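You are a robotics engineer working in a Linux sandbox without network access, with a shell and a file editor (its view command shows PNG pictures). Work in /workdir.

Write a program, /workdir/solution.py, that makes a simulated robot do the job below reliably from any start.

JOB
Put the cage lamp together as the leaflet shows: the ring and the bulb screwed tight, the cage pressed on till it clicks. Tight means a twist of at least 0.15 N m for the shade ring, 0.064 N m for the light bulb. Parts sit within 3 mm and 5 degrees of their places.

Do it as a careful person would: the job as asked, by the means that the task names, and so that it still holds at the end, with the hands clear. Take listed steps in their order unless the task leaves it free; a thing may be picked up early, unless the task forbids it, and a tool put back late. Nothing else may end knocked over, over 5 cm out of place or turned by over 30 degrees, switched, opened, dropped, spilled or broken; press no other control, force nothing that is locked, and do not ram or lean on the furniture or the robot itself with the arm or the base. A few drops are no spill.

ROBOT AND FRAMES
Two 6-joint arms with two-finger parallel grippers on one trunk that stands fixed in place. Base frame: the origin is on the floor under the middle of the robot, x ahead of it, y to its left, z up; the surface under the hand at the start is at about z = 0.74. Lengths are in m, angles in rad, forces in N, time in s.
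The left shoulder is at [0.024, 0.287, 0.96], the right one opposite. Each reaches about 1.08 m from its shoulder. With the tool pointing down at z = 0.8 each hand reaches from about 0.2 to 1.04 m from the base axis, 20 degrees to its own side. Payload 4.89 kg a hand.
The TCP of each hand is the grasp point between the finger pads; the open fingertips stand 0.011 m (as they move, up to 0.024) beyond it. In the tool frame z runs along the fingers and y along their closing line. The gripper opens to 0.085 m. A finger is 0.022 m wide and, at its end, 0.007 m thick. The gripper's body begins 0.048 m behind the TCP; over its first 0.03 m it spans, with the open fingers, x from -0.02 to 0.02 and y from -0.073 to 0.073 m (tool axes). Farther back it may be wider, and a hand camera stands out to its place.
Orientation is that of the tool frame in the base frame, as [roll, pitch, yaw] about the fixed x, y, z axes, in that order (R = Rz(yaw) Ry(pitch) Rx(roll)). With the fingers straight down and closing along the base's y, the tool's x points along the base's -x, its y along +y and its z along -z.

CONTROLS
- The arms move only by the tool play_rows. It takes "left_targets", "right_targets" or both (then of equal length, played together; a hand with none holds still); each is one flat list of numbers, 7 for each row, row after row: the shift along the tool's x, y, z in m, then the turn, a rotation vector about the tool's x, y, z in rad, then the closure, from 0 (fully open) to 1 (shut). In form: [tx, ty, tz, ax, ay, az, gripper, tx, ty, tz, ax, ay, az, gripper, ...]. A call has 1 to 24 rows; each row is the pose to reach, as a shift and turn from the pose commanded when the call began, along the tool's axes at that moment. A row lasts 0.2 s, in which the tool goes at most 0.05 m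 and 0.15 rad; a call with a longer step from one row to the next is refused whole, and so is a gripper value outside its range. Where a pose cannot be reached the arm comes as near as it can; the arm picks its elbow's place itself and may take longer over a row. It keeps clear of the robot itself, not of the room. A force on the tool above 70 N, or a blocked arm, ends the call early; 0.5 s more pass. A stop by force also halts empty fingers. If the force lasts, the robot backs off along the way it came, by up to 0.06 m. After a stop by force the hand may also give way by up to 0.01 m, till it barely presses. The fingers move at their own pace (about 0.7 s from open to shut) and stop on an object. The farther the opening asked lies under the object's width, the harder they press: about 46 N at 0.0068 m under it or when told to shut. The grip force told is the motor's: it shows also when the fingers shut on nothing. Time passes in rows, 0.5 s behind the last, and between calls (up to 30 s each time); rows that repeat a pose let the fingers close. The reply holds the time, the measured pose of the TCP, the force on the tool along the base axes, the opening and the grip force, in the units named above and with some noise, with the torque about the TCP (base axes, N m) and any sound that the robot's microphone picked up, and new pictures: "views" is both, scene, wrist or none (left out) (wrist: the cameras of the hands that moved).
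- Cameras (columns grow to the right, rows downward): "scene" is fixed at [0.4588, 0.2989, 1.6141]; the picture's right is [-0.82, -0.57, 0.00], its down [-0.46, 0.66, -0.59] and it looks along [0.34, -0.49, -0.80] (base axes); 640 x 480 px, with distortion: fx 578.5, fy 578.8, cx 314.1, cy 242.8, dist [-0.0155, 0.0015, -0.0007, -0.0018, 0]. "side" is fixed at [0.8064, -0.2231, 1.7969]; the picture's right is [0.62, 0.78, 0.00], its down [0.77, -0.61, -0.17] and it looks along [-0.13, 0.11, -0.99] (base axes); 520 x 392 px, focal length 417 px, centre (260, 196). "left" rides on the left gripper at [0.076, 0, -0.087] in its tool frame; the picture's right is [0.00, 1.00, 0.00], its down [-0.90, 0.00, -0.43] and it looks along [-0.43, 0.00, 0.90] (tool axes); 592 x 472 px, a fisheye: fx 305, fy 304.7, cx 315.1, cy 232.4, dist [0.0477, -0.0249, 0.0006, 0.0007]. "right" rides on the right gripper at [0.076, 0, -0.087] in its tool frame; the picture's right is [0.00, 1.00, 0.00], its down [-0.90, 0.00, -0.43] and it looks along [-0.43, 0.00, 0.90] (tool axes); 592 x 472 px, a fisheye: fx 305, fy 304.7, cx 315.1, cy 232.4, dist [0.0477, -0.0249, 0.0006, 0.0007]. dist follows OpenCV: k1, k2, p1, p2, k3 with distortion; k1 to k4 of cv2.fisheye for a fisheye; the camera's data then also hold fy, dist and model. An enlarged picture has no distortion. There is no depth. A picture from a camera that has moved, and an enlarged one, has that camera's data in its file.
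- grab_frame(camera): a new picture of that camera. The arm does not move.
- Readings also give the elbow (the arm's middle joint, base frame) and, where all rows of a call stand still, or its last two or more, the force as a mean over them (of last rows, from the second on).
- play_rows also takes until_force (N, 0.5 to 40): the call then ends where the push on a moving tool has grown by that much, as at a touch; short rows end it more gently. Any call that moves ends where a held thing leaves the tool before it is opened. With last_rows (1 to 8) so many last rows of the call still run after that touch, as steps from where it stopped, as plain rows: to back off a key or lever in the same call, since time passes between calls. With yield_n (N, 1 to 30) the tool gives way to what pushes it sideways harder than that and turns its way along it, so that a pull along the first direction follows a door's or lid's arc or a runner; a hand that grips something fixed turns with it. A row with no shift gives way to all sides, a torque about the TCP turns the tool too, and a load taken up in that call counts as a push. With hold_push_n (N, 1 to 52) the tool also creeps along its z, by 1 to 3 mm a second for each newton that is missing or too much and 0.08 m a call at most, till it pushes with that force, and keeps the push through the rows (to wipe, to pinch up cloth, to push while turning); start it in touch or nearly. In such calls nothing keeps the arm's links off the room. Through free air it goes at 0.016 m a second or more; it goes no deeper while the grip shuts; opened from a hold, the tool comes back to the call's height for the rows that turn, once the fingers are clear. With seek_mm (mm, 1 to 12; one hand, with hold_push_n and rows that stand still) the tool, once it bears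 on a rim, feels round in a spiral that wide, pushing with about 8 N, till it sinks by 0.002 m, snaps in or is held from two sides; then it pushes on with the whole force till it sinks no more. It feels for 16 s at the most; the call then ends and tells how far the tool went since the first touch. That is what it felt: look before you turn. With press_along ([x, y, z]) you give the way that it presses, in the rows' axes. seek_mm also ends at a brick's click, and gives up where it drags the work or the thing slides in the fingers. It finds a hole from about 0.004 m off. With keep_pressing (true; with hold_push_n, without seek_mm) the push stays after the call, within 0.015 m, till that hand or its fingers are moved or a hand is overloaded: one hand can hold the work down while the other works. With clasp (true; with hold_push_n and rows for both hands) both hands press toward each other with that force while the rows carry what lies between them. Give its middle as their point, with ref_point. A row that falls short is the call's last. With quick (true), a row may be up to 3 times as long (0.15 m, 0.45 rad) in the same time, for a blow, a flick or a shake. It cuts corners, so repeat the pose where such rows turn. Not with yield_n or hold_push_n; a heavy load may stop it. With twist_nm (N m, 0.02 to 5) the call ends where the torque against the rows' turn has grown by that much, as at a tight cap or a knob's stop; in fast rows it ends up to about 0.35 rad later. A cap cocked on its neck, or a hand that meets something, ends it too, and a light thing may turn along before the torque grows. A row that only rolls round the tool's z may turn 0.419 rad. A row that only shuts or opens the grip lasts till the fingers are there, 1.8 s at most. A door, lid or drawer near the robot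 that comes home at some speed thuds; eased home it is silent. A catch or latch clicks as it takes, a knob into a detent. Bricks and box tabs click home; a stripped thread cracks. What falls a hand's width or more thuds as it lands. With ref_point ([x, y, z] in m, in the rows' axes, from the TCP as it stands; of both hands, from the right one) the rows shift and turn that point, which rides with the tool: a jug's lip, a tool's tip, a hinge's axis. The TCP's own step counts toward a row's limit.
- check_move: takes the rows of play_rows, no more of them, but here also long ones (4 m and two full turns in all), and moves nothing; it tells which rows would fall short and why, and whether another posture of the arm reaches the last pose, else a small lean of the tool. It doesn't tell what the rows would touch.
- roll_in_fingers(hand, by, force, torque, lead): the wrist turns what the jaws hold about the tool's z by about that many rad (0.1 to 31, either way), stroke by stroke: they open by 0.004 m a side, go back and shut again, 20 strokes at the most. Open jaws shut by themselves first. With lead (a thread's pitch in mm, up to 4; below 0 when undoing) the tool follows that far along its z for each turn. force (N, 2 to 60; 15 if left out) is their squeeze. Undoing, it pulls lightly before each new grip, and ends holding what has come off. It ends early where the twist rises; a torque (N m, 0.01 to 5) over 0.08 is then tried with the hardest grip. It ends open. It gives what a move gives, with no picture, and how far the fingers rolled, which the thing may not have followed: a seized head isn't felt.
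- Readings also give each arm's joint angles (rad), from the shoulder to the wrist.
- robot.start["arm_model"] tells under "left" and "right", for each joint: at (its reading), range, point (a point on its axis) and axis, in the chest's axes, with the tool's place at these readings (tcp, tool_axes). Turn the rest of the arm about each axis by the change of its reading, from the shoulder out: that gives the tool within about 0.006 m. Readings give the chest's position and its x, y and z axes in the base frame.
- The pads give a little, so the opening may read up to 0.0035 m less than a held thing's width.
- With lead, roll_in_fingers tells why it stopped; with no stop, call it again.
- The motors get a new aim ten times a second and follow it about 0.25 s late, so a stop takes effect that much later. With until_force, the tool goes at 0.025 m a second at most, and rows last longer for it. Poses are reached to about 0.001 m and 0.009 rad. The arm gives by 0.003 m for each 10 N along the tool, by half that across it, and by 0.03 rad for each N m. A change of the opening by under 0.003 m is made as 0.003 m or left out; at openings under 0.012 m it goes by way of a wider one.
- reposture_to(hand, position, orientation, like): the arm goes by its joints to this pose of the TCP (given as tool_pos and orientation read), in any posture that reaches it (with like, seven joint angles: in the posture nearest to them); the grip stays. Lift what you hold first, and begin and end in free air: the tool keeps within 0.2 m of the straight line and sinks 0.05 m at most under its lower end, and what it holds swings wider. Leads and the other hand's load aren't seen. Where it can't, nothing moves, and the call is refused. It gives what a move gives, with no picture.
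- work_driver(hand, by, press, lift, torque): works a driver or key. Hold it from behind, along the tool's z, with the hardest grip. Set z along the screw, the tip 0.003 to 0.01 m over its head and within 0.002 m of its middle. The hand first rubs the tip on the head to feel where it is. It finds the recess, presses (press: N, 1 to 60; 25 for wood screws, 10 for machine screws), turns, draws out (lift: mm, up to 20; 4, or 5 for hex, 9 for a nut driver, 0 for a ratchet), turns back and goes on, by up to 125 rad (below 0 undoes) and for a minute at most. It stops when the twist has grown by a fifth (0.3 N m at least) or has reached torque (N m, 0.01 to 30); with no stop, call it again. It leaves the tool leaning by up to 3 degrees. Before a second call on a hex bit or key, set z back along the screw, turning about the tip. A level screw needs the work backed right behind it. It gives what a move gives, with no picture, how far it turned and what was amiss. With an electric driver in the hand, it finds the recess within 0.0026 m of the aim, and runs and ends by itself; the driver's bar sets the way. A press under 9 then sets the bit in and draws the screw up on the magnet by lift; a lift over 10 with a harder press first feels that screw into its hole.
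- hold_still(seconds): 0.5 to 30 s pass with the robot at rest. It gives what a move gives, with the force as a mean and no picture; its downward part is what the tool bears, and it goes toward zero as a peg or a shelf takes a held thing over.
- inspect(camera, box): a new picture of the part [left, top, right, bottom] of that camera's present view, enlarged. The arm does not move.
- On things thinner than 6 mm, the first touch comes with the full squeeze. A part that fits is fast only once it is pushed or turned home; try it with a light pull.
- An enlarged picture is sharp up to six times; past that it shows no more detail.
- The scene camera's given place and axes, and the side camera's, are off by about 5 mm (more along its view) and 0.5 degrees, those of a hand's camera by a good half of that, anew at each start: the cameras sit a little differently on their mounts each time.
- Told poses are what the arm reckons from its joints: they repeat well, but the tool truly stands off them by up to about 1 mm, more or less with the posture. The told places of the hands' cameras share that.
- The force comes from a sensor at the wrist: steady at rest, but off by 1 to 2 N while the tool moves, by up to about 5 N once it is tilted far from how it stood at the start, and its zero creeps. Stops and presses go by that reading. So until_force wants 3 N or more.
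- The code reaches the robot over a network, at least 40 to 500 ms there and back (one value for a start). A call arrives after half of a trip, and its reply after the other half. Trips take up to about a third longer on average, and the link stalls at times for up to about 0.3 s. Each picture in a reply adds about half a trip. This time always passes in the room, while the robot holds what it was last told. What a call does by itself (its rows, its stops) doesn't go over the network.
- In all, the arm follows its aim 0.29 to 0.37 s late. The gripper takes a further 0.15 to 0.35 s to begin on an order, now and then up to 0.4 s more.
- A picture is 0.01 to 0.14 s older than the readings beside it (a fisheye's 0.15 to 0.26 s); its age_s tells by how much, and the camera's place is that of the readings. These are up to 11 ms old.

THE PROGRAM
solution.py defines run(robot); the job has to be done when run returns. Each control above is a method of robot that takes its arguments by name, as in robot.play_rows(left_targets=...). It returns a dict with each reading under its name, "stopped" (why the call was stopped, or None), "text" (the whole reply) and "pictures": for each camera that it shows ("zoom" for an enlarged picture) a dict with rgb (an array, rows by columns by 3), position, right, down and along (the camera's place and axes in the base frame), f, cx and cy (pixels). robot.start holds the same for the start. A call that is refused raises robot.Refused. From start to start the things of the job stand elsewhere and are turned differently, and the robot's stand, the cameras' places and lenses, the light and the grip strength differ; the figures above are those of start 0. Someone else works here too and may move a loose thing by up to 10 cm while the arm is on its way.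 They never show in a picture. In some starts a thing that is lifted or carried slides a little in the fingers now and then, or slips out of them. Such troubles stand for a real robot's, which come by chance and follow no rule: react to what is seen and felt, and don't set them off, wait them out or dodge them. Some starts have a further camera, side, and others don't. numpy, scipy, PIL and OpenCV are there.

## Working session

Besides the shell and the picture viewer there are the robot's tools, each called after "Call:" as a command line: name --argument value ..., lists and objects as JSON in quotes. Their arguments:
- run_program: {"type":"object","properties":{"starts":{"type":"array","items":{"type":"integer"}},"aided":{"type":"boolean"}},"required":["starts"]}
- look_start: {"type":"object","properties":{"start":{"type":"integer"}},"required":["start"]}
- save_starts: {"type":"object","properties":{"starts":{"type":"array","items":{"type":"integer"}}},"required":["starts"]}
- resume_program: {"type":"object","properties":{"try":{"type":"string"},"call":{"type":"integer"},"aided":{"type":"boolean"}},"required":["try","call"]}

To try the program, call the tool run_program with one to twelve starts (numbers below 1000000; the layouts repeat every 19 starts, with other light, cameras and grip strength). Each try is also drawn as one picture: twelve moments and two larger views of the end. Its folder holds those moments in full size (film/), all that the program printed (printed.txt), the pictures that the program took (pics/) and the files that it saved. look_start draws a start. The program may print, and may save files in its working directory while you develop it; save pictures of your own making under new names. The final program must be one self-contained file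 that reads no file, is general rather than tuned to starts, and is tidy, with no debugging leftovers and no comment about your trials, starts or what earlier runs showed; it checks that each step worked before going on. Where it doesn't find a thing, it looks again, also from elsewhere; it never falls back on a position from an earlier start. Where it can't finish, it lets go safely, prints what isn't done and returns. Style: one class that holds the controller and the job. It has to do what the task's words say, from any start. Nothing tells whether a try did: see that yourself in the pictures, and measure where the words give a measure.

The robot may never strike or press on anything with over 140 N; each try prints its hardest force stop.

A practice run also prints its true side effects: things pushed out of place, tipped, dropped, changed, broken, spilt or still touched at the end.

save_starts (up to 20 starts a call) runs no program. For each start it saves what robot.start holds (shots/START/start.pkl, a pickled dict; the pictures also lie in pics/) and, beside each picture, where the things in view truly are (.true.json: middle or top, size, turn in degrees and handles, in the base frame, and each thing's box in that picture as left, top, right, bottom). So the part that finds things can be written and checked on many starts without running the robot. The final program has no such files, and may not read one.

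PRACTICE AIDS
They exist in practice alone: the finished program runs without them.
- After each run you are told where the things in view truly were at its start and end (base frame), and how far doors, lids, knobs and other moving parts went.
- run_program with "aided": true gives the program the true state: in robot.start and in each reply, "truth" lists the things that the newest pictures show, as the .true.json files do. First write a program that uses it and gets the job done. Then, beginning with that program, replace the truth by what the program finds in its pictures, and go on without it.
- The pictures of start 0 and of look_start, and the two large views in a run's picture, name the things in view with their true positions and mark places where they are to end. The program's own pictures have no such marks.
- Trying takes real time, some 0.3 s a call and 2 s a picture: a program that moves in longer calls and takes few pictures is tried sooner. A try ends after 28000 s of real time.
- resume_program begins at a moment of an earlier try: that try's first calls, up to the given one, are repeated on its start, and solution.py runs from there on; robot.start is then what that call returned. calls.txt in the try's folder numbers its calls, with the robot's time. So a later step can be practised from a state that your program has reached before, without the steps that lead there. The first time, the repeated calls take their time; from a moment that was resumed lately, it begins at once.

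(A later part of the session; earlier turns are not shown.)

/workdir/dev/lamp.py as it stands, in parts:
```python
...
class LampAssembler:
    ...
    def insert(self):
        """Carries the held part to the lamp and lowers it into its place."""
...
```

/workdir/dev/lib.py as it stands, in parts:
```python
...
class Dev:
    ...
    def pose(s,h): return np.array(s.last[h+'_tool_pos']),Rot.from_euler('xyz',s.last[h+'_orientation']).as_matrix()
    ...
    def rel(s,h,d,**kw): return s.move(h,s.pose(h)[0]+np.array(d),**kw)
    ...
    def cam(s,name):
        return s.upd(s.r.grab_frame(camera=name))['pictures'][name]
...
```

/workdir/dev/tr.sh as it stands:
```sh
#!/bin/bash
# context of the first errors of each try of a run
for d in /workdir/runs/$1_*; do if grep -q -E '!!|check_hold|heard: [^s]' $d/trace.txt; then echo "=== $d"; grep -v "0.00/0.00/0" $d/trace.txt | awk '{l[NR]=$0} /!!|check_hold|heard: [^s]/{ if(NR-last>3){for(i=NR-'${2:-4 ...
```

Call:
run_program --starts '[7,14,16,20,24,25,26,27,28,29,30,31]' --aided true

```text
start 7: the program ran to its end; ended at 803 s after 415 calls; force stops 0; side effects: none; picture: runs/019_start7/film.png
truly, at the start (base frame, m): lamp base middle [0.844, 0.092, 0.781], turned 69.0 degrees; brass sleeve middle [0.748, 0.34, 0.761], turned -88.0 degrees; enamel shade middle [0.883, 0.345, 0.764], turned -88.0 degrees; shade ring middle [0.835, -0.236, 0.753], turned 2.0 degrees; light bulb middle [0.693, -0.197, 0.763], turned -166.0 degrees; wire cage middle [0.956, -0.16, 0.776], turned -174.0 degrees; shade board middle [0.838, 0.344, 0.743], turned -88.0 degrees
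truly, at the end (base frame, m): lamp base middle [0.746, 0.026, 0.781], turned 73.0 degrees; brass sleeve middle [0.745, 0.026, 0.779], turned -84.0 degrees; enamel shade middle [0.746, 0.026, 0.812], turned 171.0 degrees; shade ring middle [0.746, 0.026, 0.806], turned 32.0 degrees; light bulb middle [0.746, 0.026, 0.838], turned -145.0 degrees; wire cage middle [0.746, 0.026, 0.852], turned 120.0 degrees; shade board middle [0.838, 0.344, 0.743], turned -88.0 degrees
Trouble: the ring is no longer where it was.
The lamp is put together.

start 14: the program ran to its end; ended at 989 s after 514 calls; force stops 0; side effects: none; picture: runs/019_start14/film.png
truly, at the start (base frame, m): lamp base middle [0.828, 0.11, 0.781], turned -135.0 degrees; brass sleeve middle [0.739, 0.328, 0.761], turned 173.0 degrees; enamel shade middle [0.863, 0.34, 0.764], turned -91.0 degrees; shade ring middle [0.686, -0.182, 0.755], turned -6.0 degrees; light bulb middle [0.838, -0.213, 0.766], turned 14.0 degrees; wire cage middle [0.979, -0.244, 0.77], turned 54.0 degrees; shade board middle [0.818, 0.341, 0.743], turned -91.0 degrees
truly, at the end (base frame, m): lamp base middle [0.73, 0.048, 0.781], turned -135.0 degrees; brass sleeve middle [0.73, 0.048, 0.779], turned 171.0 degrees; enamel shade middle [0.73, 0.049, 0.812], turned 162.0 degrees; shade ring middle [0.73, 0.048, 0.806], turned -29.0 degrees; light bulb middle [0.73, 0.048, 0.838], turned -150.0 degrees; wire cage middle [0.73, 0.048, 0.852], turned 135.0 degrees; shade board middle [0.818, 0.341, 0.743], turned -91.0 degrees
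Trouble: the bulb still lies the wrong way round.
The lamp is put together.

start 16: the program ran to its end; ended at 921 s after 471 calls; force stops 0; side effects: none; picture: runs/019_start16/film.png
truly, at the start (base frame, m): lamp base middle [0.851, -0.205, 0.781], turned -169.0 degrees; brass sleeve middle [0.736, 0.128, 0.761], turned 152.0 degrees; enamel shade middle [0.886, 0.139, 0.764], turned -81.0 degrees; shade ring middle [0.759, -0.443, 0.753], turned -177.0 degrees; light bulb middle [0.805, -0.366, 0.765], turned -130.0 degrees; wire cage middle [0.944, -0.446, 0.773], turned 20.0 degrees; shade board middle [0.827, 0.153, 0.743], turned -94.0 degrees; bulb board middle [0.847, -0.375, 0.752], turned -89.0 degrees
truly, at the end (base frame, m): lamp base middle [0.724, -0.063, 0.781], turned -169.0 degrees; brass sleeve middle [0.723, -0.063, 0.779], turned 151.0 degrees; enamel shade middle [0.724, -0.062, 0.812], turned 176.0 degrees; shade ring middle [0.724, -0.063, 0.806], turned -173.0 degrees; light bulb middle [0.724, -0.063, 0.838], turned -152.0 degrees; wire cage middle [0.724, -0.063, 0.852], turned -64.0 degrees; bulb board middle [0.847, -0.375, 0.752], turned -89.0 degrees
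Trouble: the cage has slipped from the fingers.
Trouble: the cage is no longer where it was.
The lamp is put together.

start 20: the program ran to its end; ended at 802 s after 381 calls; force stops 0; side effects: none; picture: runs/019_start20/film.png
truly, at the start (base frame, m): lamp base middle [0.78, -0.041, 0.781], turned 42.0 degrees; brass sleeve middle [0.709, 0.251, 0.761], turned -86.0 degrees; enamel shade middle [0.837, 0.274, 0.764], turned -178.0 degrees; shade ring middle [0.727, -0.309, 0.755], turned -55.0 degrees; light bulb middle [0.799, -0.288, 0.786], turned 6.0 degrees; wire cage middle [0.883, -0.257, 0.776], turned -79.0 degrees; bulb board middle [0.799, -0.288, 0.752], turned -84.0 degrees; shade board middle [0.799, 0.257, 0.743], turned -86.0 degrees
truly, at the end (base frame, m): lamp base middle [0.752, -0.014, 0.781], turned 44.0 degrees; brass sleeve middle [0.751, -0.014, 0.779], turned -85.0 degrees; enamel shade middle [0.752, -0.014, 0.812], turned 78.0 degrees; shade ring middle [0.752, -0.014, 0.806], turned -62.0 degrees; light bulb middle [0.752, -0.014, 0.838], turned -23.0 degrees; wire cage middle [0.752, -0.014, 0.852], turned 108.0 degrees; bulb board middle [0.799, -0.288, 0.752], turned -84.0 degrees; shade board middle [0.799, 0.257, 0.743], turned -86.0 degrees
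Trouble: the bulb isn't in sight.
The lamp is put together.

start 24: the program ran to its end; ended at 831 s after 436 calls; force stops 0; side effects: none; picture: runs/019_start24/film.png
truly, at the start (base frame, m): lamp base middle [0.868, 0.038, 0.781], turned 33.0 degrees; brass sleeve middle [0.772, 0.305, 0.761], turned -6.0 degrees; enamel shade middle [0.901, 0.286, 0.764], turned -175.0 degrees; shade ring middle [0.704, -0.254, 0.755], turned -121.0 degrees; light bulb middle [0.845, -0.253, 0.765], turned 135.0 degrees; wire cage middle [0.982, -0.187, 0.774], turned 127.0 degrees; bulb board middle [0.83, -0.22, 0.752], turned -90.0 degrees
truly, at the end (base frame, m): lamp base middle [0.768, 0.002, 0.781], turned 34.0 degrees; brass sleeve middle [0.768, 0.002, 0.779], turned -4.0 degrees; enamel shade middle [0.769, 0.002, 0.812], turned 85.0 degrees; shade ring middle [0.768, 0.002, 0.806], turned -127.0 degrees; light bulb middle [0.768, 0.002, 0.838], turned -151.0 degrees; wire cage middle [0.768, 0.002, 0.852], turned 123.0 degrees; shade board middle [0.814, 0.298, 0.743], turned -88.0 degrees; bulb board middle [0.83, -0.22, 0.752], turned -90.0 degrees
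Trouble: the fingers met something on their way to the bulb.
The lamp is put together.

start 25: the program ran to its end; ended at 773 s after 362 calls; force stops 0; side effects: none; picture: runs/019_start25/film.png
truly, at the start (base frame, m): lamp base middle [0.869, -0.153, 0.781], turned 148.0 degrees; brass sleeve middle [0.744, 0.117, 0.761], turned -83.0 degrees; enamel shade middle [0.9, 0.123, 0.764], turned 66.0 degrees; shade ring middle [0.778, -0.427, 0.754], turned 143.0 degrees; light bulb middle [0.875, -0.4, 0.766], turned 60.0 degrees; wire cage middle [0.978, -0.401, 0.778], turned 165.0 degrees; bulb board middle [0.845, -0.366, 0.752], turned -92.0 degrees
truly, at the end (base frame, m): lamp base middle [0.72, -0.06, 0.781], turned 148.0 degrees; brass sleeve middle [0.72, -0.06, 0.779], turned -84.0 degrees; enamel shade middle [0.72, -0.061, 0.812], turned 109.0 degrees; shade ring middle [0.72, -0.06, 0.806], turned 150.0 degrees; light bulb middle [0.72, -0.06, 0.838], turned -128.0 degrees; wire cage middle [0.72, -0.06, 0.852], turned 135.0 degrees; bulb board middle [0.845, -0.366, 0.752], turned -92.0 degrees
The lamp is put together.

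start 26: the program ran to its end; ended at 729 s after 395 calls; force stops 0; side effects: none; picture: runs/019_start26/film.png
truly, at the start (base frame, m): lamp base middle [0.844, 0.092, 0.781], turned 69.0 degrees; brass sleeve middle [0.748, 0.34, 0.761], turned -88.0 degrees; enamel shade middle [0.883, 0.345, 0.764], turned -88.0 degrees; shade ring middle [0.835, -0.236, 0.753], turned 2.0 degrees; light bulb middle [0.693, -0.197, 0.763], turned -166.0 degrees; wire cage middle [0.956, -0.16, 0.776], turned -174.0 degrees; shade board middle [0.838, 0.344, 0.743], turned -88.0 degrees; bulb board middle [0.832, -0.165, 0.752], turned -97.0 degrees
truly, at the end (base frame, m): lamp base middle [0.743, 0.025, 0.781], turned 68.0 degrees; brass sleeve middle [0.743, 0.025, 0.779], turned -133.0 degrees; enamel shade middle [0.743, 0.025, 0.812], turned 170.0 degrees; shade ring middle [0.743, 0.025, 0.806], turned 8.0 degrees; light bulb middle [0.743, 0.025, 0.838], turned -151.0 degrees; wire cage middle [0.743, 0.025, 0.852], turned 120.0 degrees; shade board middle [0.838, 0.344, 0.743], turned -88.0 degrees
The lamp is put together.

start 27: the program ran to its end; ended at 1186 s after 719 calls; force stops 0; side effects: none; picture: runs/019_start27/film.png
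truly, at the start (base frame, m): lamp base middle [0.809, -0.097, 0.781], turned -67.0 degrees; brass sleeve middle [0.705, 0.186, 0.761], turned -83.0 degrees; enamel shade middle [0.851, 0.179, 0.764], turned -177.0 degrees; shade ring middle [0.654, -0.385, 0.754], turned -153.0 degrees; light bulb middle [0.8, -0.341, 0.786], turned 10.0 degrees; wire cage middle [0.902, -0.317, 0.776], turned -25.0 degrees; shade board middle [0.794, 0.197, 0.743], turned -83.0 degrees; bulb board middle [0.8, -0.341, 0.752], turned -80.0 degrees
truly, at the end (base frame, m): lamp base middle [0.731, -0.054, 0.781], turned -65.0 degrees; brass sleeve middle [0.731, -0.054, 0.779], turned -80.0 degrees; enamel shade middle [0.732, -0.054, 0.812], turned 77.0 degrees; shade ring middle [0.731, -0.054, 0.806], turned -157.0 degrees; light bulb middle [0.731, -0.054, 0.838], turned -107.0 degrees; wire cage middle [0.731, -0.054, 0.852], turned 120.0 degrees; bulb board middle [0.799, -0.341, 0.752], turned -80.0 degrees; shade board middle [0.794, 0.197, 0.743], turned -83.0 degrees
Trouble: the sleeve is no longer where it was.
Trouble: the bulb doesn't go onto the lamp.
Trouble: the bulb doesn't go onto the lamp.
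Trouble: the bulb doesn't go onto the lamp.
Trouble: the bulb doesn't go onto the lamp.
The lamp is put together.

start 28: the program ran to its end; ended at 808 s after 393 calls; force stops 0; side effects: none; picture: runs/019_start28/film.png
truly, at the start (base frame, m): lamp base middle [0.862, 0.079, 0.781], turned 30.0 degrees; brass sleeve middle [0.735, 0.3, 0.761], turned -90.0 degrees; enamel shade middle [0.893, 0.297, 0.764], turned 126.0 degrees; shade ring middle [0.727, -0.268, 0.755], turned -61.0 degrees; light bulb middle [0.845, -0.348, 0.76], turned -79.0 degrees; wire cage middle [0.936, -0.175, 0.776], turned -154.0 degrees; shade board middle [0.825, 0.3, 0.743], turned -90.0 degrees; bulb board middle [0.83, -0.22, 0.752], turned -90.0 degrees
truly, at the end (base frame, m): lamp base middle [0.751, 0.016, 0.781], turned 29.0 degrees; brass sleeve middle [0.751, 0.016, 0.779], turned -91.0 degrees; enamel shade middle [0.751, 0.016, 0.812], turned 17.0 degrees; shade ring middle [0.751, 0.016, 0.806], turned -70.0 degrees; light bulb middle [0.751, 0.016, 0.838], turned -34.0 degrees; wire cage middle [0.751, 0.016, 0.852], turned 120.0 degrees; shade board middle [0.825, 0.3, 0.743], turned -90.0 degrees; bulb board middle [0.83, -0.22, 0.752], turned -90.0 degrees
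The lamp is put together.

start 29: the program ran to its end; ended at 837 s after 425 calls; force stops 0; side effects: none; picture: runs/019_start29/film.png
truly, at the start (base frame, m): lamp base middle [0.777, 0.061, 0.781], turned 78.0 degrees; brass sleeve middle [0.691, 0.278, 0.761], turned -63.0 degrees; enamel shade middle [0.818, 0.269, 0.764], turned -101.0 degrees; shade ring middle [0.667, -0.269, 0.755], turned -64.0 degrees; light bulb middle [0.853, -0.28, 0.761], turned 4.0 degrees; wire cage middle [0.896, -0.179, 0.776], turned -145.0 degrees; bulb board middle [0.78, -0.22, 0.752], turned -90.0 degrees; shade board middle [0.774, 0.278, 0.743], turned -101.0 degrees
truly, at the end (base frame, m): lamp base middle [0.735, 0.04, 0.781], turned 80.0 degrees; brass sleeve middle [0.735, 0.04, 0.779], turned -63.0 degrees; enamel shade middle [0.736, 0.04, 0.812], turned 153.0 degrees; shade ring middle [0.735, 0.04, 0.806], turned -70.0 degrees; light bulb middle [0.735, 0.04, 0.838], turned -165.0 degrees; wire cage middle [0.735, 0.04, 0.852], turned -175.0 degrees; shade board middle [0.774, 0.278, 0.743], turned -101.0 degrees; bulb board middle [0.78, -0.22, 0.752], turned -90.0 degrees
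Trouble: the cage has slipped from the fingers.
The lamp is put together.

start 30: the program ran to its end; ended at 738 s after 376 calls; force stops 0; side effects: none; picture: runs/019_start30/film.png
truly, at the start (base frame, m): lamp base middle [0.791, -0.039, 0.781], turned -147.0 degrees; brass sleeve middle [0.705, 0.24, 0.761], turned -82.0 degrees; enamel shade middle [0.839, 0.23, 0.764], turned -70.0 degrees; shade ring middle [0.7, -0.258, 0.755], turned -54.0 degrees; light bulb middle [0.797, -0.258, 0.786], turned -26.0 degrees; wire cage middle [0.858, -0.331, 0.776], turned -103.0 degrees; shade board middle [0.794, 0.253, 0.743], turned -82.0 degrees; bulb board middle [0.797, -0.258, 0.752], turned -116.0 degrees
truly, at the end (base frame, m): lamp base middle [0.754, -0.016, 0.781], turned -148.0 degrees; brass sleeve middle [0.753, -0.016, 0.779], turned -81.0 degrees; enamel shade middle [0.754, -0.016, 0.812], turned -177.0 degrees; shade ring middle [0.754, -0.016, 0.806], turned -62.0 degrees; light bulb middle [0.754, -0.016, 0.838], turned -11.0 degrees; wire cage middle [0.754, -0.016, 0.852], turned 132.0 degrees; bulb board middle [0.797, -0.258, 0.752], turned -116.0 degrees; shade board middle [0.794, 0.253, 0.743], turned -82.0 degrees
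The lamp is put together.

start 31: the program ran to its end; ended at 930 s after 405 calls; force stops 0; side effects: none; picture: runs/019_start31/film.png
truly, at the start (base frame, m): lamp base middle [0.876, 0.088, 0.781], turned 111.0 degrees; brass sleeve middle [0.738, 0.363, 0.761], turned -92.0 degrees; enamel shade middle [0.902, 0.326, 0.764], turned 70.0 degrees; shade ring middle [0.747, -0.143, 0.755], turned 77.0 degrees; light bulb middle [0.838, -0.23, 0.762], turned 162.0 degrees; wire cage middle [0.933, -0.156, 0.8], turned 6.0 degrees; shade board middle [0.828, 0.359, 0.743], turned -92.0 degrees
truly, at the end (base frame, m): lamp base middle [0.735, 0.046, 0.781], turned 110.0 degrees; brass sleeve middle [0.734, 0.046, 0.779], turned -93.0 degrees; enamel shade middle [0.735, 0.046, 0.812], turned -34.0 degrees; shade ring middle [0.735, 0.046, 0.806], turned 55.0 degrees; light bulb middle [0.735, 0.046, 0.838], turned -150.0 degrees; wire cage middle [0.735, 0.046, 0.852], turned 45.0 degrees; shade board middle [0.828, 0.359, 0.743], turned -92.0 degrees
The lamp is put together.
```

```bash
cd /workdir; dev/tr.sh 019 6 2 | cut -c1-190
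```

```text
=== /workdir/runs/019_start14
 513.4 #269      refit bulb 0.59 d [-0.7  0.3  0.1] 0.5 err [-0.1  0.2 -0.4] tilt 77.8/78
 522.8 #274      hold 0.0448 [0.7, -0.5, -0.1]
 524.8 #276      refit bulb 0.64 d [ 0.4 -0.9 -1.8] 0.6 err [ 0.3 -0.1 -2.6] tilt 78.1/78
 524.8 #276     grip bulb ('right', 'cost 1.03', 'direct', True, 'w', 0.046, 0.064, 'z', array([ 0.49, -0.62, -0.61]), 'x', array([ 0.4 , -0.47,  0.79]), 'lean 0.45') 0.5s
 524.8 #276    put_down
 531.3 #278       stop: ['stopped in row 18 (right hand): the force on the tool changed by as much as was asked; the commanded pose now '] [0.8304, -0.3798, 0.7741] [0.4, -0.2, 0.6] 0.0 0.04
 534.7 #280    !! put_on the bulb still lies the wrong way round
--
=== /workdir/runs/019_start16
 705.8 #360      grip cage ('right', 'cost 1.64', 'direct', True, 'w', 0.0638, 0.082, 'z', array([ 0.54, -0.48, -0.69]), 'x', array([ 0.51, -0.46,  0.72]), 'lean 0.99') 0.3s
 717.3 #364      refit cage 0.59 d [-0.2  0.4 -0.9] 0.2 err [-0.7 -0.5 -1.1] tilt 102.9/103
 720.8 #366      refit cage 0.59 d [ 0.1 -0.2 -0.3] 0.2 err [-0.6 -0.6 -1.2] tilt 102.7/103
 730.6 #371      hold 0.0648 [-0.3, 0.6, 3.6]
 732.7 #373      refit cage 0.61 d [-0.1  1.  -0.2] 0.2 err [-1.2  0.4 -1.9] tilt 102.9/103
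 732.7 #373    insert
 735.3 #374       stop: ['heard: thud', 'stopped in row 8 (right hand): the held thing left the tool; the commanded pose is now the measured one'] [0.8081, -0.2612, 0.9601] [-0.5, 0.5, 3.0] 
--
 774.0 #392    pick cage
 774.0 #392      grip cage ('right', 'cost 3.00', 'direct', False, 'w', 0.0638, 0.082, 'z', array([-0.02,  0.03, -1.  ]), 'x', array([-0.4 ,  0.92,  0.04]), 'lean 1.83') 0.3s
 784.6 #396      refit cage 0.58 d [-0.1 -0.2 -0.5] 0.0 err [-0.3 -0.1 -0.8] tilt 102.8/103
 788.1 #398      refit cage 0.62 d [-0.1  0.3 -0.2] 0.1 err [-0.4  0.2 -1. ] tilt 102.7/103
 798.2 #403      hold 0.0648 [0.0, -0.5, 0.2]
 800.2 #404       stop: ['stopped in row 6 (right hand): the held thing left the tool; the commanded pose is now the measured one'] [0.8978, -0.245, 0.7997] [-0.5, 0.5, 0.0] -0.01 0.0535 Non
 800.2 #404     check_hold
--
=== /workdir/runs/019_start20
 441.0 #209   check_seat ring
 441.0 #210     refit ring 0.69 d [-0.4  0.5  0.5] 0.3 err [-1.2  0.3  0.2] tilt 0.3/0
 441.0 #210  screw bulb
 441.0 #210   put_on bulb
 441.0 #210    locate bulb
 453.4 #217      recognise bulb 0.00/0.07/1 None
 453.4 #217     !! locate the bulb isn't in sight
--
=== /workdir/runs/019_start24
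 410.3 #217    pick bulb
 410.3 #217      grip bulb ('right', 'cost 3.37', 'direct', False, 'w', 0.046, 0.064, 'z', array([ 0.14,  0.03, -0.99]), 'x', array([-0.99, -0.04, -0.14]), 'lean 1.50') 0.4s
 417.6 #221      refit bulb 0.64 d [-0.6 -0.2  0.8] 0.6 err [ 0.9 -0.3 -0.3] tilt 78.5/78
 420.8 #223      refit bulb 0.64 d [-0.5  0.2  0.9] 0.7 err [ 0.4 -0.1  0.1] tilt 79.2/78
 424.9 #225       stop: ['stopped in row 9 (right hand): the force on the tool changed by as much as was asked; the commanded pose now l'] [0.8612, -0.2525, 0.7774] [0.0, 0.0, -0.2] 0.0 0.06
 424.9 #225      hold 0.0645 [0.0, 0.0, -0.2]
 424.9 #225     !! pick the fingers met something on their way to the bulb
--
=== /workdir/runs/019_start27
 110.6 #60   locate sleeve
 115.2 #64     recognise sleeve 0.89/0.81/1 (array([0.706, 0.186, 0.745]), 'err [ 0.8  0.3 -1.3] tilt 0.2/0')
 115.2 #64     recognise shade 0.89/0.68/1 (array([0.852, 0.179, 0.744]), 'err [ 0.9 -0.4 -2.4] tilt 0.1/0')
 115.2 #64   pick sleeve
 115.2 #64     grip sleeve ('left', 'cost -0.01', 'direct', True, 'w', 0.049, 0.067, 'z', array([ 0., -0., -1.]), 'x', array([-1., -0., -0.]), 'lean 0.00') 0.1s
 120.4 #68     refit sleeve FAILED 0.06
 120.4 #68    !! pick the sleeve is no longer where it was
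--
 493.6 #286      lamp 0.63 d [-0.  -0.1 -0. ] err [-1.9  0.3 -0.3] tilt 0.0/0
 495.4 #288      refit bulb 0.42 d [-4.7  2.  -0.3] 5.4 err [-4.3 -0.2 -2.2] tilt 5.5/6
 495.4 #289      lamp 0.61 d [-0.1  0.1  0.1] err [-2.   0.4 -0.3] tilt 0.0/0
 497.2 #291      refit bulb 0.45 d [-0.1 -1.9  0.3] 1.6 err [-4.2 -0.2 -2.4] tilt 1.6/11
 497.2 #292      lamp 0.63 d [ 0.1 -0.2 -0.1] err [-1.9  0.2 -0.4] tilt 0.0/0
 502.8 #295       stop: ['stopped in row 8 (right hand): the force on the tool changed by as much as was asked; the commanded pose now l'] [0.7287, -0.0534, 0.8773] [-0.5, 0.1, 2.4] 0.02 0.0
 502.8 #295     !! insert the bulb doesn't go onto the lamp
--
=== /workdir/runs/019_start29
 652.0 #328      refit cage 0.56 d [-0.2  0.2 -0.1] 0.2 err [ 0.1 -0.3 -0.6] tilt 103.0/103
 655.5 #330      refit cage 0.55 d [-0.  -0.2 -0.1] 0.1 err [ 0.1 -0.4 -0.7] tilt 102.9/103
 665.2 #335      hold 0.0648 [1.6, 2.4, 1.0]
 667.2 #337      refit cage 0.58 d [-0.2  0.3 -0. ] 0.2 err [-0.4 -0.5 -1.7] tilt 103.1/103
 667.2 #337    insert
 669.9 #338       stop: ['stopped in row 7 (right hand): the held thing left the tool; the commanded pose is now the measured one'] [0.8971, -0.1817, 0.9547] [2.1, 2.2, 0.6] -0.32 0.0047 Non
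 669.9 #338     check_hold
--
=== /workdir/runs/019_start7
 229.3 #132      recognise cage 1.65/0.57/4 (array([ 0.959, -0.215,  0.787]), 'err [-1.9 -2.1 -1.4] tilt 103.1/103')
 229.3 #132      recognise bulb 1.83/0.74/5 (array([ 0.656, -0.205,  0.748]), 'err [ 0.2 -0.5 -1.1] tilt 69.9/70')
 229.3 #132    pick ring
 229.3 #132      grip ring ('right', 'cost 0.10', 'direct', True, 'w', 0.0536, 0.072, 'z', array([ 0.04,  0.13, -0.99]), 'x', array([-0.5 , -0.86, -0.13]), 'lean 0.00') 0.1s
 240.5 #136      refit ring 0.60 d [-0.  -0.5  0.2] 0.9 err [-1.2 -2.3 -1. ] tilt 8.4/8
 243.6 #138      refit ring FAILED 0.07
 243.6 #138     !! pick the ring is no longer where it was
--
```

```bash
cd /workdir && f() { awk -v a=$2 -v b=$3 '$1>=a && $1<=b' runs/019_start$1/trace.txt | grep -v -E "recognise (base|shade|holder)|twist|0.00/0.00/0" | sed 's/the commanded pose[^]]*//; s/the force on the tool changed by as much as was asked/force/; s/array//g' | cut -c1-190; }; echo 27; f 27 420 560; echo 14; f 14 400 535 | grep -E "grip|recognise bulb|stop"; echo 20; grep -E "recognise (bulb|holder) [0-9.]+/0.[1-9]" runs/019_start20/trace.txt | cut -c1-150
```

```text
27
 429.4 #232   check_seat ring
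 429.4 #233     refit ring 0.67 d [-0.6 -0.1  0.6] 0.4 err [-1.7  0.4 -0.8] tilt 0.4/0
 429.4 #233  screw bulb
 429.4 #233   put_on bulb
 429.4 #233    locate bulb
 438.2 #240      recognise bulb 1.58/0.73/4 (([ 0.793, -0.341,  0.746]), 'err [-3.1 -0.1  0.2] tilt 6.2/0')
 438.2 #240      recognise cage 1.99/0.54/3 (([ 0.923, -0.27 ,  0.786]), 'err [-1.9 -1.1 -1.9] tilt 102.6/103')
 438.2 #240    pick bulb
 438.2 #240      grip bulb ('right', 'cost 0.00', 'direct', True, 'w', 0.046, 0.064, 'z', ([-0.11,  0.  , -0.99]), 'x', ([-0.99,  0.  ,  0.11]), 'lean 0.00') 0.6s
 447.4 #244      refit bulb 0.88 d [-0.2 -0.3  0.4] 0.1 err [-3.4 -0.4  0.6] tilt 6.1/0
 450.3 #246      refit bulb 0.85 d [-0.3  0.1 -0.2] 0.0 err [-3.7 -0.3  0.4] tilt 6.1/0
 459.5 #251      hold 0.0451 [-0.5, 0.0, 0.1]
 461.4 #253      refit bulb 0.68 d [-2.  -0.  -1.1] 2.7 err [-4.  -0.3 -1.4] tilt 8.8/0
 461.4 #253    insert
 469.1 #258      refit bulb 0.50 d [ 0.7  0.5 -1.1] 0.9 err [-3.5  0.2 -2.4] tilt 1.1/9
 469.1 #259      lamp 0.61 d [-0.6 -0.3  0.2] err [-1.7  0.2 -0.8] tilt 0.0/0
 470.9 #261      refit bulb 0.49 d [-0.1 -1.   0. ] 1.3 err [-2.8  0.1 -2.7] tilt 1.3/8
 470.9 #262      lamp 0.64 d [-0.1  0.1  0.1] err [-1.8  0.3 -0.6] tilt 0.0/0
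 472.7 #264      refit bulb 0.51 d [0.  0.8 0.4] 0.5 err [-2.8  0.6 -2.3] tilt 0.4/9
 472.7 #265      lamp 0.62 d [0.1 0.1 0.1] err [-1.8  0.4 -0.5] tilt 0.0/0
 478.2 #268       stop: ['stopped in row 9 (right hand): force; ] [0.7279, -0.0532, 0.8754] [-0.3, -0.6, 0.9] 0.03 0.0451 None
 480.4 #270      refit bulb 0.45 d [-0.8 -0.4 -0.2] 0.8 err [-3.4 -0.5 -2.7] tilt 0.6/9
 480.4 #271      lamp 0.61 d [0.  0.1 0. ] err [-1.7  0.5 -0.5] tilt 0.0/0
 482.2 #273      refit bulb 0.50 d [ 0.3 -0.8  0.1] 0.7 err [-3.3 -0.1 -2. ] tilt 0.8/10
 482.2 #274      lamp 0.62 d [-0.2 -0.2  0.1] err [-1.9  0.3 -0.4] tilt 0.0/0
 484.0 #276      refit bulb 0.54 d [ 0.8  0.7 -0.2] 1.0 err [-2.9  0.2 -2.4] tilt 1.1/9
 484.0 #277      lamp 0.62 d [0.  0.1 0. ] err [-1.9  0.4 -0.3] tilt 0.0/0
 489.7 #280       stop: ['stopped in row 9 (right hand): force; ] [0.7279, -0.0534, 0.875] [-0.4, 0.0, 0.5] 0.02 0.0447 None
 491.8 #282      refit bulb 0.39 d [0.4 0.6 0.1] 0.9 err [-2.7 -0.1 -2.7] tilt 0.9/8
 491.8 #283      lamp 0.64 d [-0. -0.  0.] err [-1.9  0.3 -0.3] tilt 0.0/0
 493.6 #285      refit bulb 0.50 d [ 1.3 -1.6  0.5] 2.2 err [-2.6 -0.9 -1.6] tilt 2.3/8
 493.6 #286      lamp 0.63 d [-0.  -0.1 -0. ] err [-1.9  0.3 -0.3] tilt 0.0/0
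 495.4 #288      refit bulb 0.42 d [-4.7  2.  -0.3] 5.4 err [-4.3 -0.2 -2.2] tilt 5.5/6
 495.4 #289      lamp 0.61 d [-0.1  0.1  0.1] err [-2.   0.4 -0.3] tilt 0.0/0
 497.2 #291      refit bulb 0.45 d [-0.1 -1.9  0.3] 1.6 err [-4.2 -0.2 -2.4] tilt 1.6/11
 497.2 #292      lamp 0.63 d [ 0.1 -0.2 -0.1] err [-1.9  0.2 -0.4] tilt 0.0/0
 502.8 #295       stop: ['stopped in row 8 (right hand): force; ] [0.7287, -0.0534, 0.8773] [-0.5, 0.1, 2.4] 0.02 0.0447 None
 502.8 #295     !! insert the bulb doesn't go onto the lamp
 502.8 #295    !! put_on the bulb doesn't go onto the lamp
 502.8 #295   !! screw the bulb doesn't go onto the lamp
 502.8 #295  free_hand
 504.7 #296   put_down
 511.7 #299      stop: ['stopped in row 8 (right hand): force; ] [0.7961, -0.3406, 0.8162] [-1.3, -0.4, -0.1] 0.03 0.0447 None
 515.1 #301  survey
 524.5 #307    recognise bulb 1.94/0.83/5 (([ 0.778, -0.345,  0.748]), 'err [-10.   -1.5  -0.6] tilt 0.6/25')
 524.5 #307    recognise cage 2.16/0.61/4 (([ 0.923, -0.27 ,  0.786]), 'err [-1.9 -1.6 -2.2] tilt 102.5/103')
 534.6 #309  screw bulb
 534.6 #309   put_on bulb
 534.6 #309    locate bulb
 542.4 #316      recognise bulb 1.57/0.58/4 (([ 0.777, -0.345,  0.747]), 'err [-9.8 -1.3 -1.9] tilt 2.4/25')
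 542.4 #316      recognise cage 2.00/0.53/3 (([ 0.923, -0.271,  0.786]), 'err [-1.4 -2.1 -1.5] tilt 102.5/103')
 542.4 #316    pick bulb
 542.4 #316      grip bulb ('right', 'cost -0.01', 'direct', True, 'w', 0.046, 0.064, 'z', ([-0.04, -0.01, -1.  ]), 'x', ([-1.  ,  0.  ,  0.04]), 'lean 0.00') 0.8s
 552.6 #320      refit bulb 0.69 d [ 0.2 -0.3 -0.2] 0.2 err [-9.7 -1.7 -2.2] tilt 2.2/25
 555.7 #322      refit bulb 0.65 d [ 0.9 -0.1  0.1] 0.2 err [-9.  -1.7 -2.1] tilt 2.0/25
14
 416.9 #215      recognise bulb 1.80/0.62/4 (([ 0.877, -0.212,  0.754]), 'err [ 0.3 -0.9 -2.2] tilt 76.2/78')
 416.9 #215      grip bulb ('right', 'cost 3.59', 'direct', False, 'w', 0.046, 0.064, 'z', ([-0.02,  0.25, -0.97]), 'x', ([-1.  ,  0.01,  0.03]), 'lean 1.35') 0.4s
 439.5 #228     grip bulb ('right', 'cost 1.03', 'direct', True, 'w', 0.046, 0.064, 'z', ([ 0.56, -0.56, -0.61]), 'x', ([ 0.43, -0.43,  0.79]), 'lean 0.45') 0.9s
 447.1 #230       stop: ['stopped in row 18 (right hand): force; ] [0.828, -0.3021, 0.7758] [-0.1, 0.0, 0.5] 0.0 0.0452 None
 458.3 #239      recognise bulb 1.84/0.52/5 (([ 0.868, -0.343,  0.75 ]), 'err [ 0.4 -0.1 -1.7] tilt 78.9/78')
 458.3 #239      grip bulb ('right', 'cost 3.35', 'direct', False, 'w', 0.046, 0.064, 'z', ([ 0.01, -0.03, -1.  ]), 'x', ([-0.73,  0.68, -0.03]), 'lean 1.35') 0.4s
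 481.1 #252     grip bulb ('right', 'cost 1.03', 'direct', True, 'w', 0.046, 0.064, 'z', ([ 0.52, -0.59, -0.61]), 'x', ([ 0.42, -0.45,  0.79]), 'lean 0.45') 0.4s
 487.7 #254       stop: ['stopped in row 18 (right hand): force; ] [0.83, -0.3389, 0.7739] [0.6, -0.2, 1.0] -0.01 0.0448 None
 498.8 #263      recognise bulb 1.79/0.52/5 (([ 0.868, -0.382,  0.75 ]), 'err [ 0.7 -0.5 -1.6] tilt 78.9/78')
 498.8 #263      grip bulb ('right', 'cost 3.36', 'direct', False, 'w', 0.046, 0.064, 'z', ([ 0.01, -0.03, -1.  ]), 'x', ([-0.67,  0.74, -0.03]), 'lean 1.35') 0.4s
 524.8 #276     grip bulb ('right', 'cost 1.03', 'direct', True, 'w', 0.046, 0.064, 'z', ([ 0.49, -0.62, -0.61]), 'x', ([ 0.4 , -0.47,  0.79]), 'lean 0.45') 0.5s
 531.3 #278       stop: ['stopped in row 18 (right hand): force; ] [0.8304, -0.3798, 0.7741] [0.4, -0.2, 0.6] 0.0 0.0448 None
20
   7.8 #6    recognise bulb 1.91/0.94/5 (array([ 0.797, -0.29 ,  0.748]), 'err [-2.3 -2.1  1.8] tilt 1.1/0')
  28.1 #12     recognise bulb 1.66/0.50/5 (array([ 0.794, -0.276,  0.743]), 'err [-0.   3.7 -3.9] tilt 14.6/0')
 239.9 #128      recognise bulb 1.19/0.44/4 (array([ 0.733, -0.675,  0.755]), 'err [ -67.8 -348.2  -23.4] tilt 79.1/0')
 469.1 #225    recognise bulb 1.95/0.87/5 (array([ 0.796, -0.287,  0.748]), 'err [-4.  -1.   2.2] tilt 2.6/0')
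 489.8 #234      recognise bulb 1.27/0.77/4 (array([ 0.794, -0.287,  0.748]), 'err [-3.2  0.1  1.9] tilt 3.5/0')
```

```bash
cd /workdir && f() { awk -v a=$2 -v b=$3 '$1>=a && $1<=b' runs/019_start$1/trace.txt | grep -v -E "recognise (base|shade|holder)|twist|0.00/0.00/0" | sed 's/the commanded pose[^]]*//; s/the force on the tool changed by as much as was asked/force/; s/array//g' | cut -c1-190; }; echo 16; f 16 732 860; echo 29; f 29 667 740
```

```text
16
 732.7 #373      refit cage 0.61 d [-0.1  1.  -0.2] 0.2 err [-1.2  0.4 -1.9] tilt 102.9/103
 732.7 #373    insert
 735.3 #374       stop: ['heard: thud', 'stopped in row 8 (right hand): the held thing left the tool; ] [0.8081, -0.2612, 0.9601] [-0.5, 0.5, 3.0] -0.03 0.0512 thud
 735.3 #374     check_hold
 736.9 #375      !! check_hold the cage has slipped from the fingers
 736.9 #375     !! insert the cage has slipped from the fingers
 736.9 #375    !! put_on the cage has slipped from the fingers
 736.9 #375   !! press_cage the cage has slipped from the fingers
 736.9 #375  free_hand
 740.5 #377  survey
 753.2 #383    recognise cage 2.18/0.61/4 (([ 0.916, -0.292,  0.784]), 'err [-2.2  0.   1.3] tilt 102.9/103')
 764.7 #385  press_cage
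 764.7 #385   put_on cage
 764.7 #385    locate cage
 774.0 #392      recognise cage 1.99/0.61/1 (([ 0.918, -0.292,  0.782]), 'err [-0.2  0.1 -0.3] tilt 102.8/103')
 774.0 #392    pick cage
 774.0 #392      grip cage ('right', 'cost 3.00', 'direct', False, 'w', 0.0638, 0.082, 'z', ([-0.02,  0.03, -1.  ]), 'x', ([-0.4 ,  0.92,  0.04]), 'lean 1.83') 0.3s
 784.6 #396      refit cage 0.58 d [-0.1 -0.2 -0.5] 0.0 err [-0.3 -0.1 -0.8] tilt 102.8/103
 788.1 #398      refit cage 0.62 d [-0.1  0.3 -0.2] 0.1 err [-0.4  0.2 -1. ] tilt 102.7/103
 798.2 #403      hold 0.0648 [0.0, -0.5, 0.2]
 800.2 #404       stop: ['stopped in row 6 (right hand): the held thing left the tool; ] [0.8978, -0.245, 0.7997] [-0.5, 0.5, 0.0] -0.01 0.0535 None
 800.2 #404     check_hold
 801.9 #406      refit cage FAILED 0.27
 801.9 #406     !! pick the cage is no longer where it was
 801.9 #406    !! put_on the cage is no longer where it was
 801.9 #406   !! press_cage the cage is no longer where it was
 801.9 #406  free_hand
 804.8 #407   put_down
 807.6 #409    check_hold
 810.6 #411      stop: ['stopped in row 4 (right hand): force; ] [0.8982, -0.2446, 0.7891] [-0.9, -0.1, -0.3] 0.0 0.0035 None
 814.1 #413  survey
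 823.6 #419    recognise cage 1.97/0.59/4 (([ 0.889, -0.285,  0.772]), 'err [-1.6 -0.4  0.3] tilt 89.9/91')
 833.8 #421  press_cage
 833.8 #421   put_on cage
 833.8 #421    locate cage
 842.8 #428      recognise cage 2.01/0.58/2 (([ 0.89 , -0.284,  0.772]), 'err [-0.4  0.5 -0.2] tilt 90.4/91')
 842.8 #428    pick cage
 842.8 #428      grip cage ('right', 'cost 1.56', 'direct', True, 'w', 0.0638, 0.082, 'z', ([ 0.4 , -0.53, -0.74]), 'x', ([ 0.19, -0.75,  0.64]), 'lean 0.87') 0.2s
 852.4 #432      refit cage 0.58 d [ 0.1  0.2 -0.8] 0.3 err [-0.2  0.7 -1.2] tilt 90.6/91
 855.8 #434      refit cage 0.60 d [ 0.1 -0.1 -0.1] 0.1 err [-0.1  0.6 -1.4] tilt 90.7/91
29
 667.2 #337      refit cage 0.58 d [-0.2  0.3 -0. ] 0.2 err [-0.4 -0.5 -1.7] tilt 103.1/103
 667.2 #337    insert
 669.9 #338       stop: ['stopped in row 7 (right hand): the held thing left the tool; ] [0.8971, -0.1817, 0.9547] [2.1, 2.2, 0.6] -0.32 0.0047 None
 669.9 #338     check_hold
 671.6 #339      !! check_hold the cage has slipped from the fingers
 671.6 #339     !! insert the cage has slipped from the fingers
 671.6 #339    !! put_on the cage has slipped from the fingers
 671.6 #339   !! press_cage the cage has slipped from the fingers
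 671.6 #339  free_hand
 675.0 #341  survey
 687.0 #347    recognise cage 2.14/0.57/4 (([ 1.005, -0.236,  0.783]), 'err [-3.9 -3.4  2.1] tilt 101.7/103')
 698.1 #349  press_cage
 698.1 #349   put_on cage
 698.1 #349    locate cage
 707.5 #356      recognise cage 2.04/0.58/3 (([ 1.008, -0.235,  0.782]), 'err [-0.7 -1.5 -0.1] tilt 102.8/103')
 707.5 #356    pick cage
 707.5 #356      grip cage ('right', 'cost 5.42', 'direct', False, 'w', 0.0652, 0.083, 'z', ([ 0.21,  0.31, -0.93]), 'x', ([-0.84,  0.53, -0.01]), 'lean 1.80') 0.3s
 719.4 #360      refit cage 0.53 d [ 0.5  0.2 -0.3] 0.2 err [-0.3 -1.3 -0.2] tilt 102.6/103
 722.8 #362      refit cage 0.51 d [-0.2 -0.  -0.1] 0.2 err [-0.4 -1.4 -0.5] tilt 102.8/103
 732.8 #367      hold 0.064 [0.3, 0.3, 0.3]
 734.7 #369      refit cage 0.65 d [-0.9 -0.7 -0.6] 1.1 err [ 0.2 -0.8 -1.2] tilt 102.3/102
 734.7 #369     grip cage ('right', 'cost 1.59', 'direct', True, 'w', 0.0638, 0.082, 'z', ([ 0.5 , -0.61, -0.61]), 'x', ([ 0.38, -0.48,  0.79]), 'lean 0.87') 0.3s
 734.7 #369    put_down
```

```bash
cd /workdir && for r in 017 018 019; do ls -l --time-style=full-iso runs/${r}_*/trace.txt | awk '{print $7}' | sort | sed -n '1p;$p' | cut -c1-8 | tr '\n' ' '; echo; done; grep -E "recognise (bulb|holder) [0-9.]+/0.[1-9]" runs/019_start24/trace.txt | cut -c1-150; cat > solution.py <<'EOF'
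import sys
sys.path.insert(0,'/workdir/dev')
from lib import *
def run(robot):
    d=Dev(robot); h='right'; d.grip[h]=1.0
    for k in range(9):
        r=d.rel(h,[0,0,0.02],hold=1)
        d.cam('right'); t=d.truth['wire cage']
        print(k,r['clock'],r['stopped'],r.get('heard'),r['right_width'],r['right_grip_force'],r['right_torque'],np.array(t['centre'])-d.pose(h)[0],t['tilt'],t['yaw'])
    for k in range(4):
        r=d.rel(h,[0,0,0.1*(-1)**(k+1)],step=0.03,hold=2)
        print(k,r['clock'],r['stopped'],r.get('heard'),r['right_width'])
    d.cam('right'); t=d.truth['wire cage']; print(np.array(t['centre'])-d.pose(h)[0],t['tilt'],t['yaw'])
EOF
```

```text
06:50:30 07:02:07 
07:24:40 07:29:59 
07:50:17 08:00:12 
   8.1 #6    recognise holder 0.92/0.63/1 (array([ 0.825, -0.221,  0.745]), '')
   8.1 #6    recognise bulb 1.88/0.74/5 (array([ 0.804, -0.256,  0.751]), 'err [-1.8 -1.5 -4.3] tilt 75.7/78')
 223.0 #129      recognise bulb 1.77/0.75/5 (array([ 0.809, -0.254,  0.753]), 'err [ 3.2 -0.3 -3.2] tilt 77.4/78')
 410.3 #217      recognise bulb 1.81/0.56/5 (array([ 0.807, -0.254,  0.756]), 'err [ 1.4 -0.1 -0.7] tilt 77.9/78')
 438.2 #233    recognise holder 0.91/0.62/1 (array([ 0.829, -0.221,  0.745]), '')
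 438.2 #233    recognise bulb 1.91/0.66/5 (array([ 0.808, -0.256,  0.751]), 'err [ 2.  -1.1 -4.2] tilt 76.3/78')
 458.0 #242      recognise bulb 1.65/0.49/5 (array([ 0.807, -0.255,  0.756]), 'err [ 0.8 -0.1 -0.5] tilt 77.4/78')
 505.6 #267      recognise bulb 1.77/0.54/5 (array([ 0.85 , -0.382,  0.75 ]), 'err [ 0.7  0.4 -0.6] tilt 76.4/78')
```

Call:
resume_program --try "019_start29" --call 337 --aided true

```text
start 29: the program ran to its end; ended at 689 s after 23 calls; force stops 0; side effects: none; picture: runs/020_start29/film.png
truly, at the start (base frame, m): lamp base middle [0.777, 0.061, 0.781], turned 78.0 degrees; brass sleeve middle [0.691, 0.278, 0.761], turned -63.0 degrees; enamel shade middle [0.818, 0.269, 0.764], turned -101.0 degrees; shade ring middle [0.667, -0.269, 0.755], turned -64.0 degrees; light bulb middle [0.853, -0.28, 0.761], turned 4.0 degrees; wire cage middle [0.896, -0.179, 0.776], turned -145.0 degrees; bulb board middle [0.78, -0.22, 0.752], turned -90.0 degrees; shade board middle [0.774, 0.278, 0.743], turned -101.0 degrees
truly, at the end (base frame, m): lamp base middle [0.735, 0.04, 0.781], turned 80.0 degrees; brass sleeve middle [0.735, 0.04, 0.779], turned -63.0 degrees; enamel shade middle [0.736, 0.04, 0.812], turned 153.0 degrees; shade ring middle [0.735, 0.04, 0.806], turned -70.0 degrees; light bulb middle [0.735, 0.04, 0.838], turned -165.0 degrees; wire cage middle [0.909, -0.179, 0.776], turned -157.0 degrees; bulb board middle [0.78, -0.22, 0.752], turned -90.0 degrees; lamp leaflet middle [1.09, 0.037, 0.873], turned -93.0 degrees; shade board middle [0.774, 0.278, 0.743], turned -101.0 degrees
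0 668.6 None None 0.0648 47.4 [-0.31, 0.24, -0.31] [-0.0013  0.0026  0.0006] 103 -145.0
1 670.2 None None 0.0648 47.1 [-0.32, 0.21, -0.3] [-0.0013  0.0027  0.0005] 103 -145.0
2 671.9 stopped in row 2 (right hand): the held thing left the tool; the commanded pose is now the measured one None 0.0508 1.8 [-0.26, 0.25, -0.32] [ 0.0147 -0.0023 -0.0878] 92 -157.0
3 673.3 None None 0.0 37.9 [-0.31, 0.23, -0.33] [ 0.0106  0.0039 -0.11  ] 104 -157.0
4 674.7 None None 0.0 38.5 [-0.2, 0.24, -0.27] [ 0.0118  0.0028 -0.1293] 103 -157.0
5 676.1 None None 0.0 38.7 [-0.25, 0.21, -0.25] [ 0.0117  0.003  -0.1497] 103 -157.0
6 677.5 None None 0.0 38.6 [-0.28, 0.18, -0.26] [ 0.0116  0.0031 -0.1695] 103 -157.0
7 679.0 None None 0.0 38.4 [-0.28, 0.19, -0.26] [ 0.0116  0.0029 -0.1902] 103 -157.0
8 680.4 None None 0.0 38.0 [-0.35, 0.17, -0.28] [ 0.0118  0.0028 -0.2095] 103 -157.0
0 682.6 None None 0.0
1 684.6 None None 0.0
2 686.6 None None 0.0
3 688.6 None None 0.0
[ 0.0118  0.0026 -0.21  ] 103 -157.0
```

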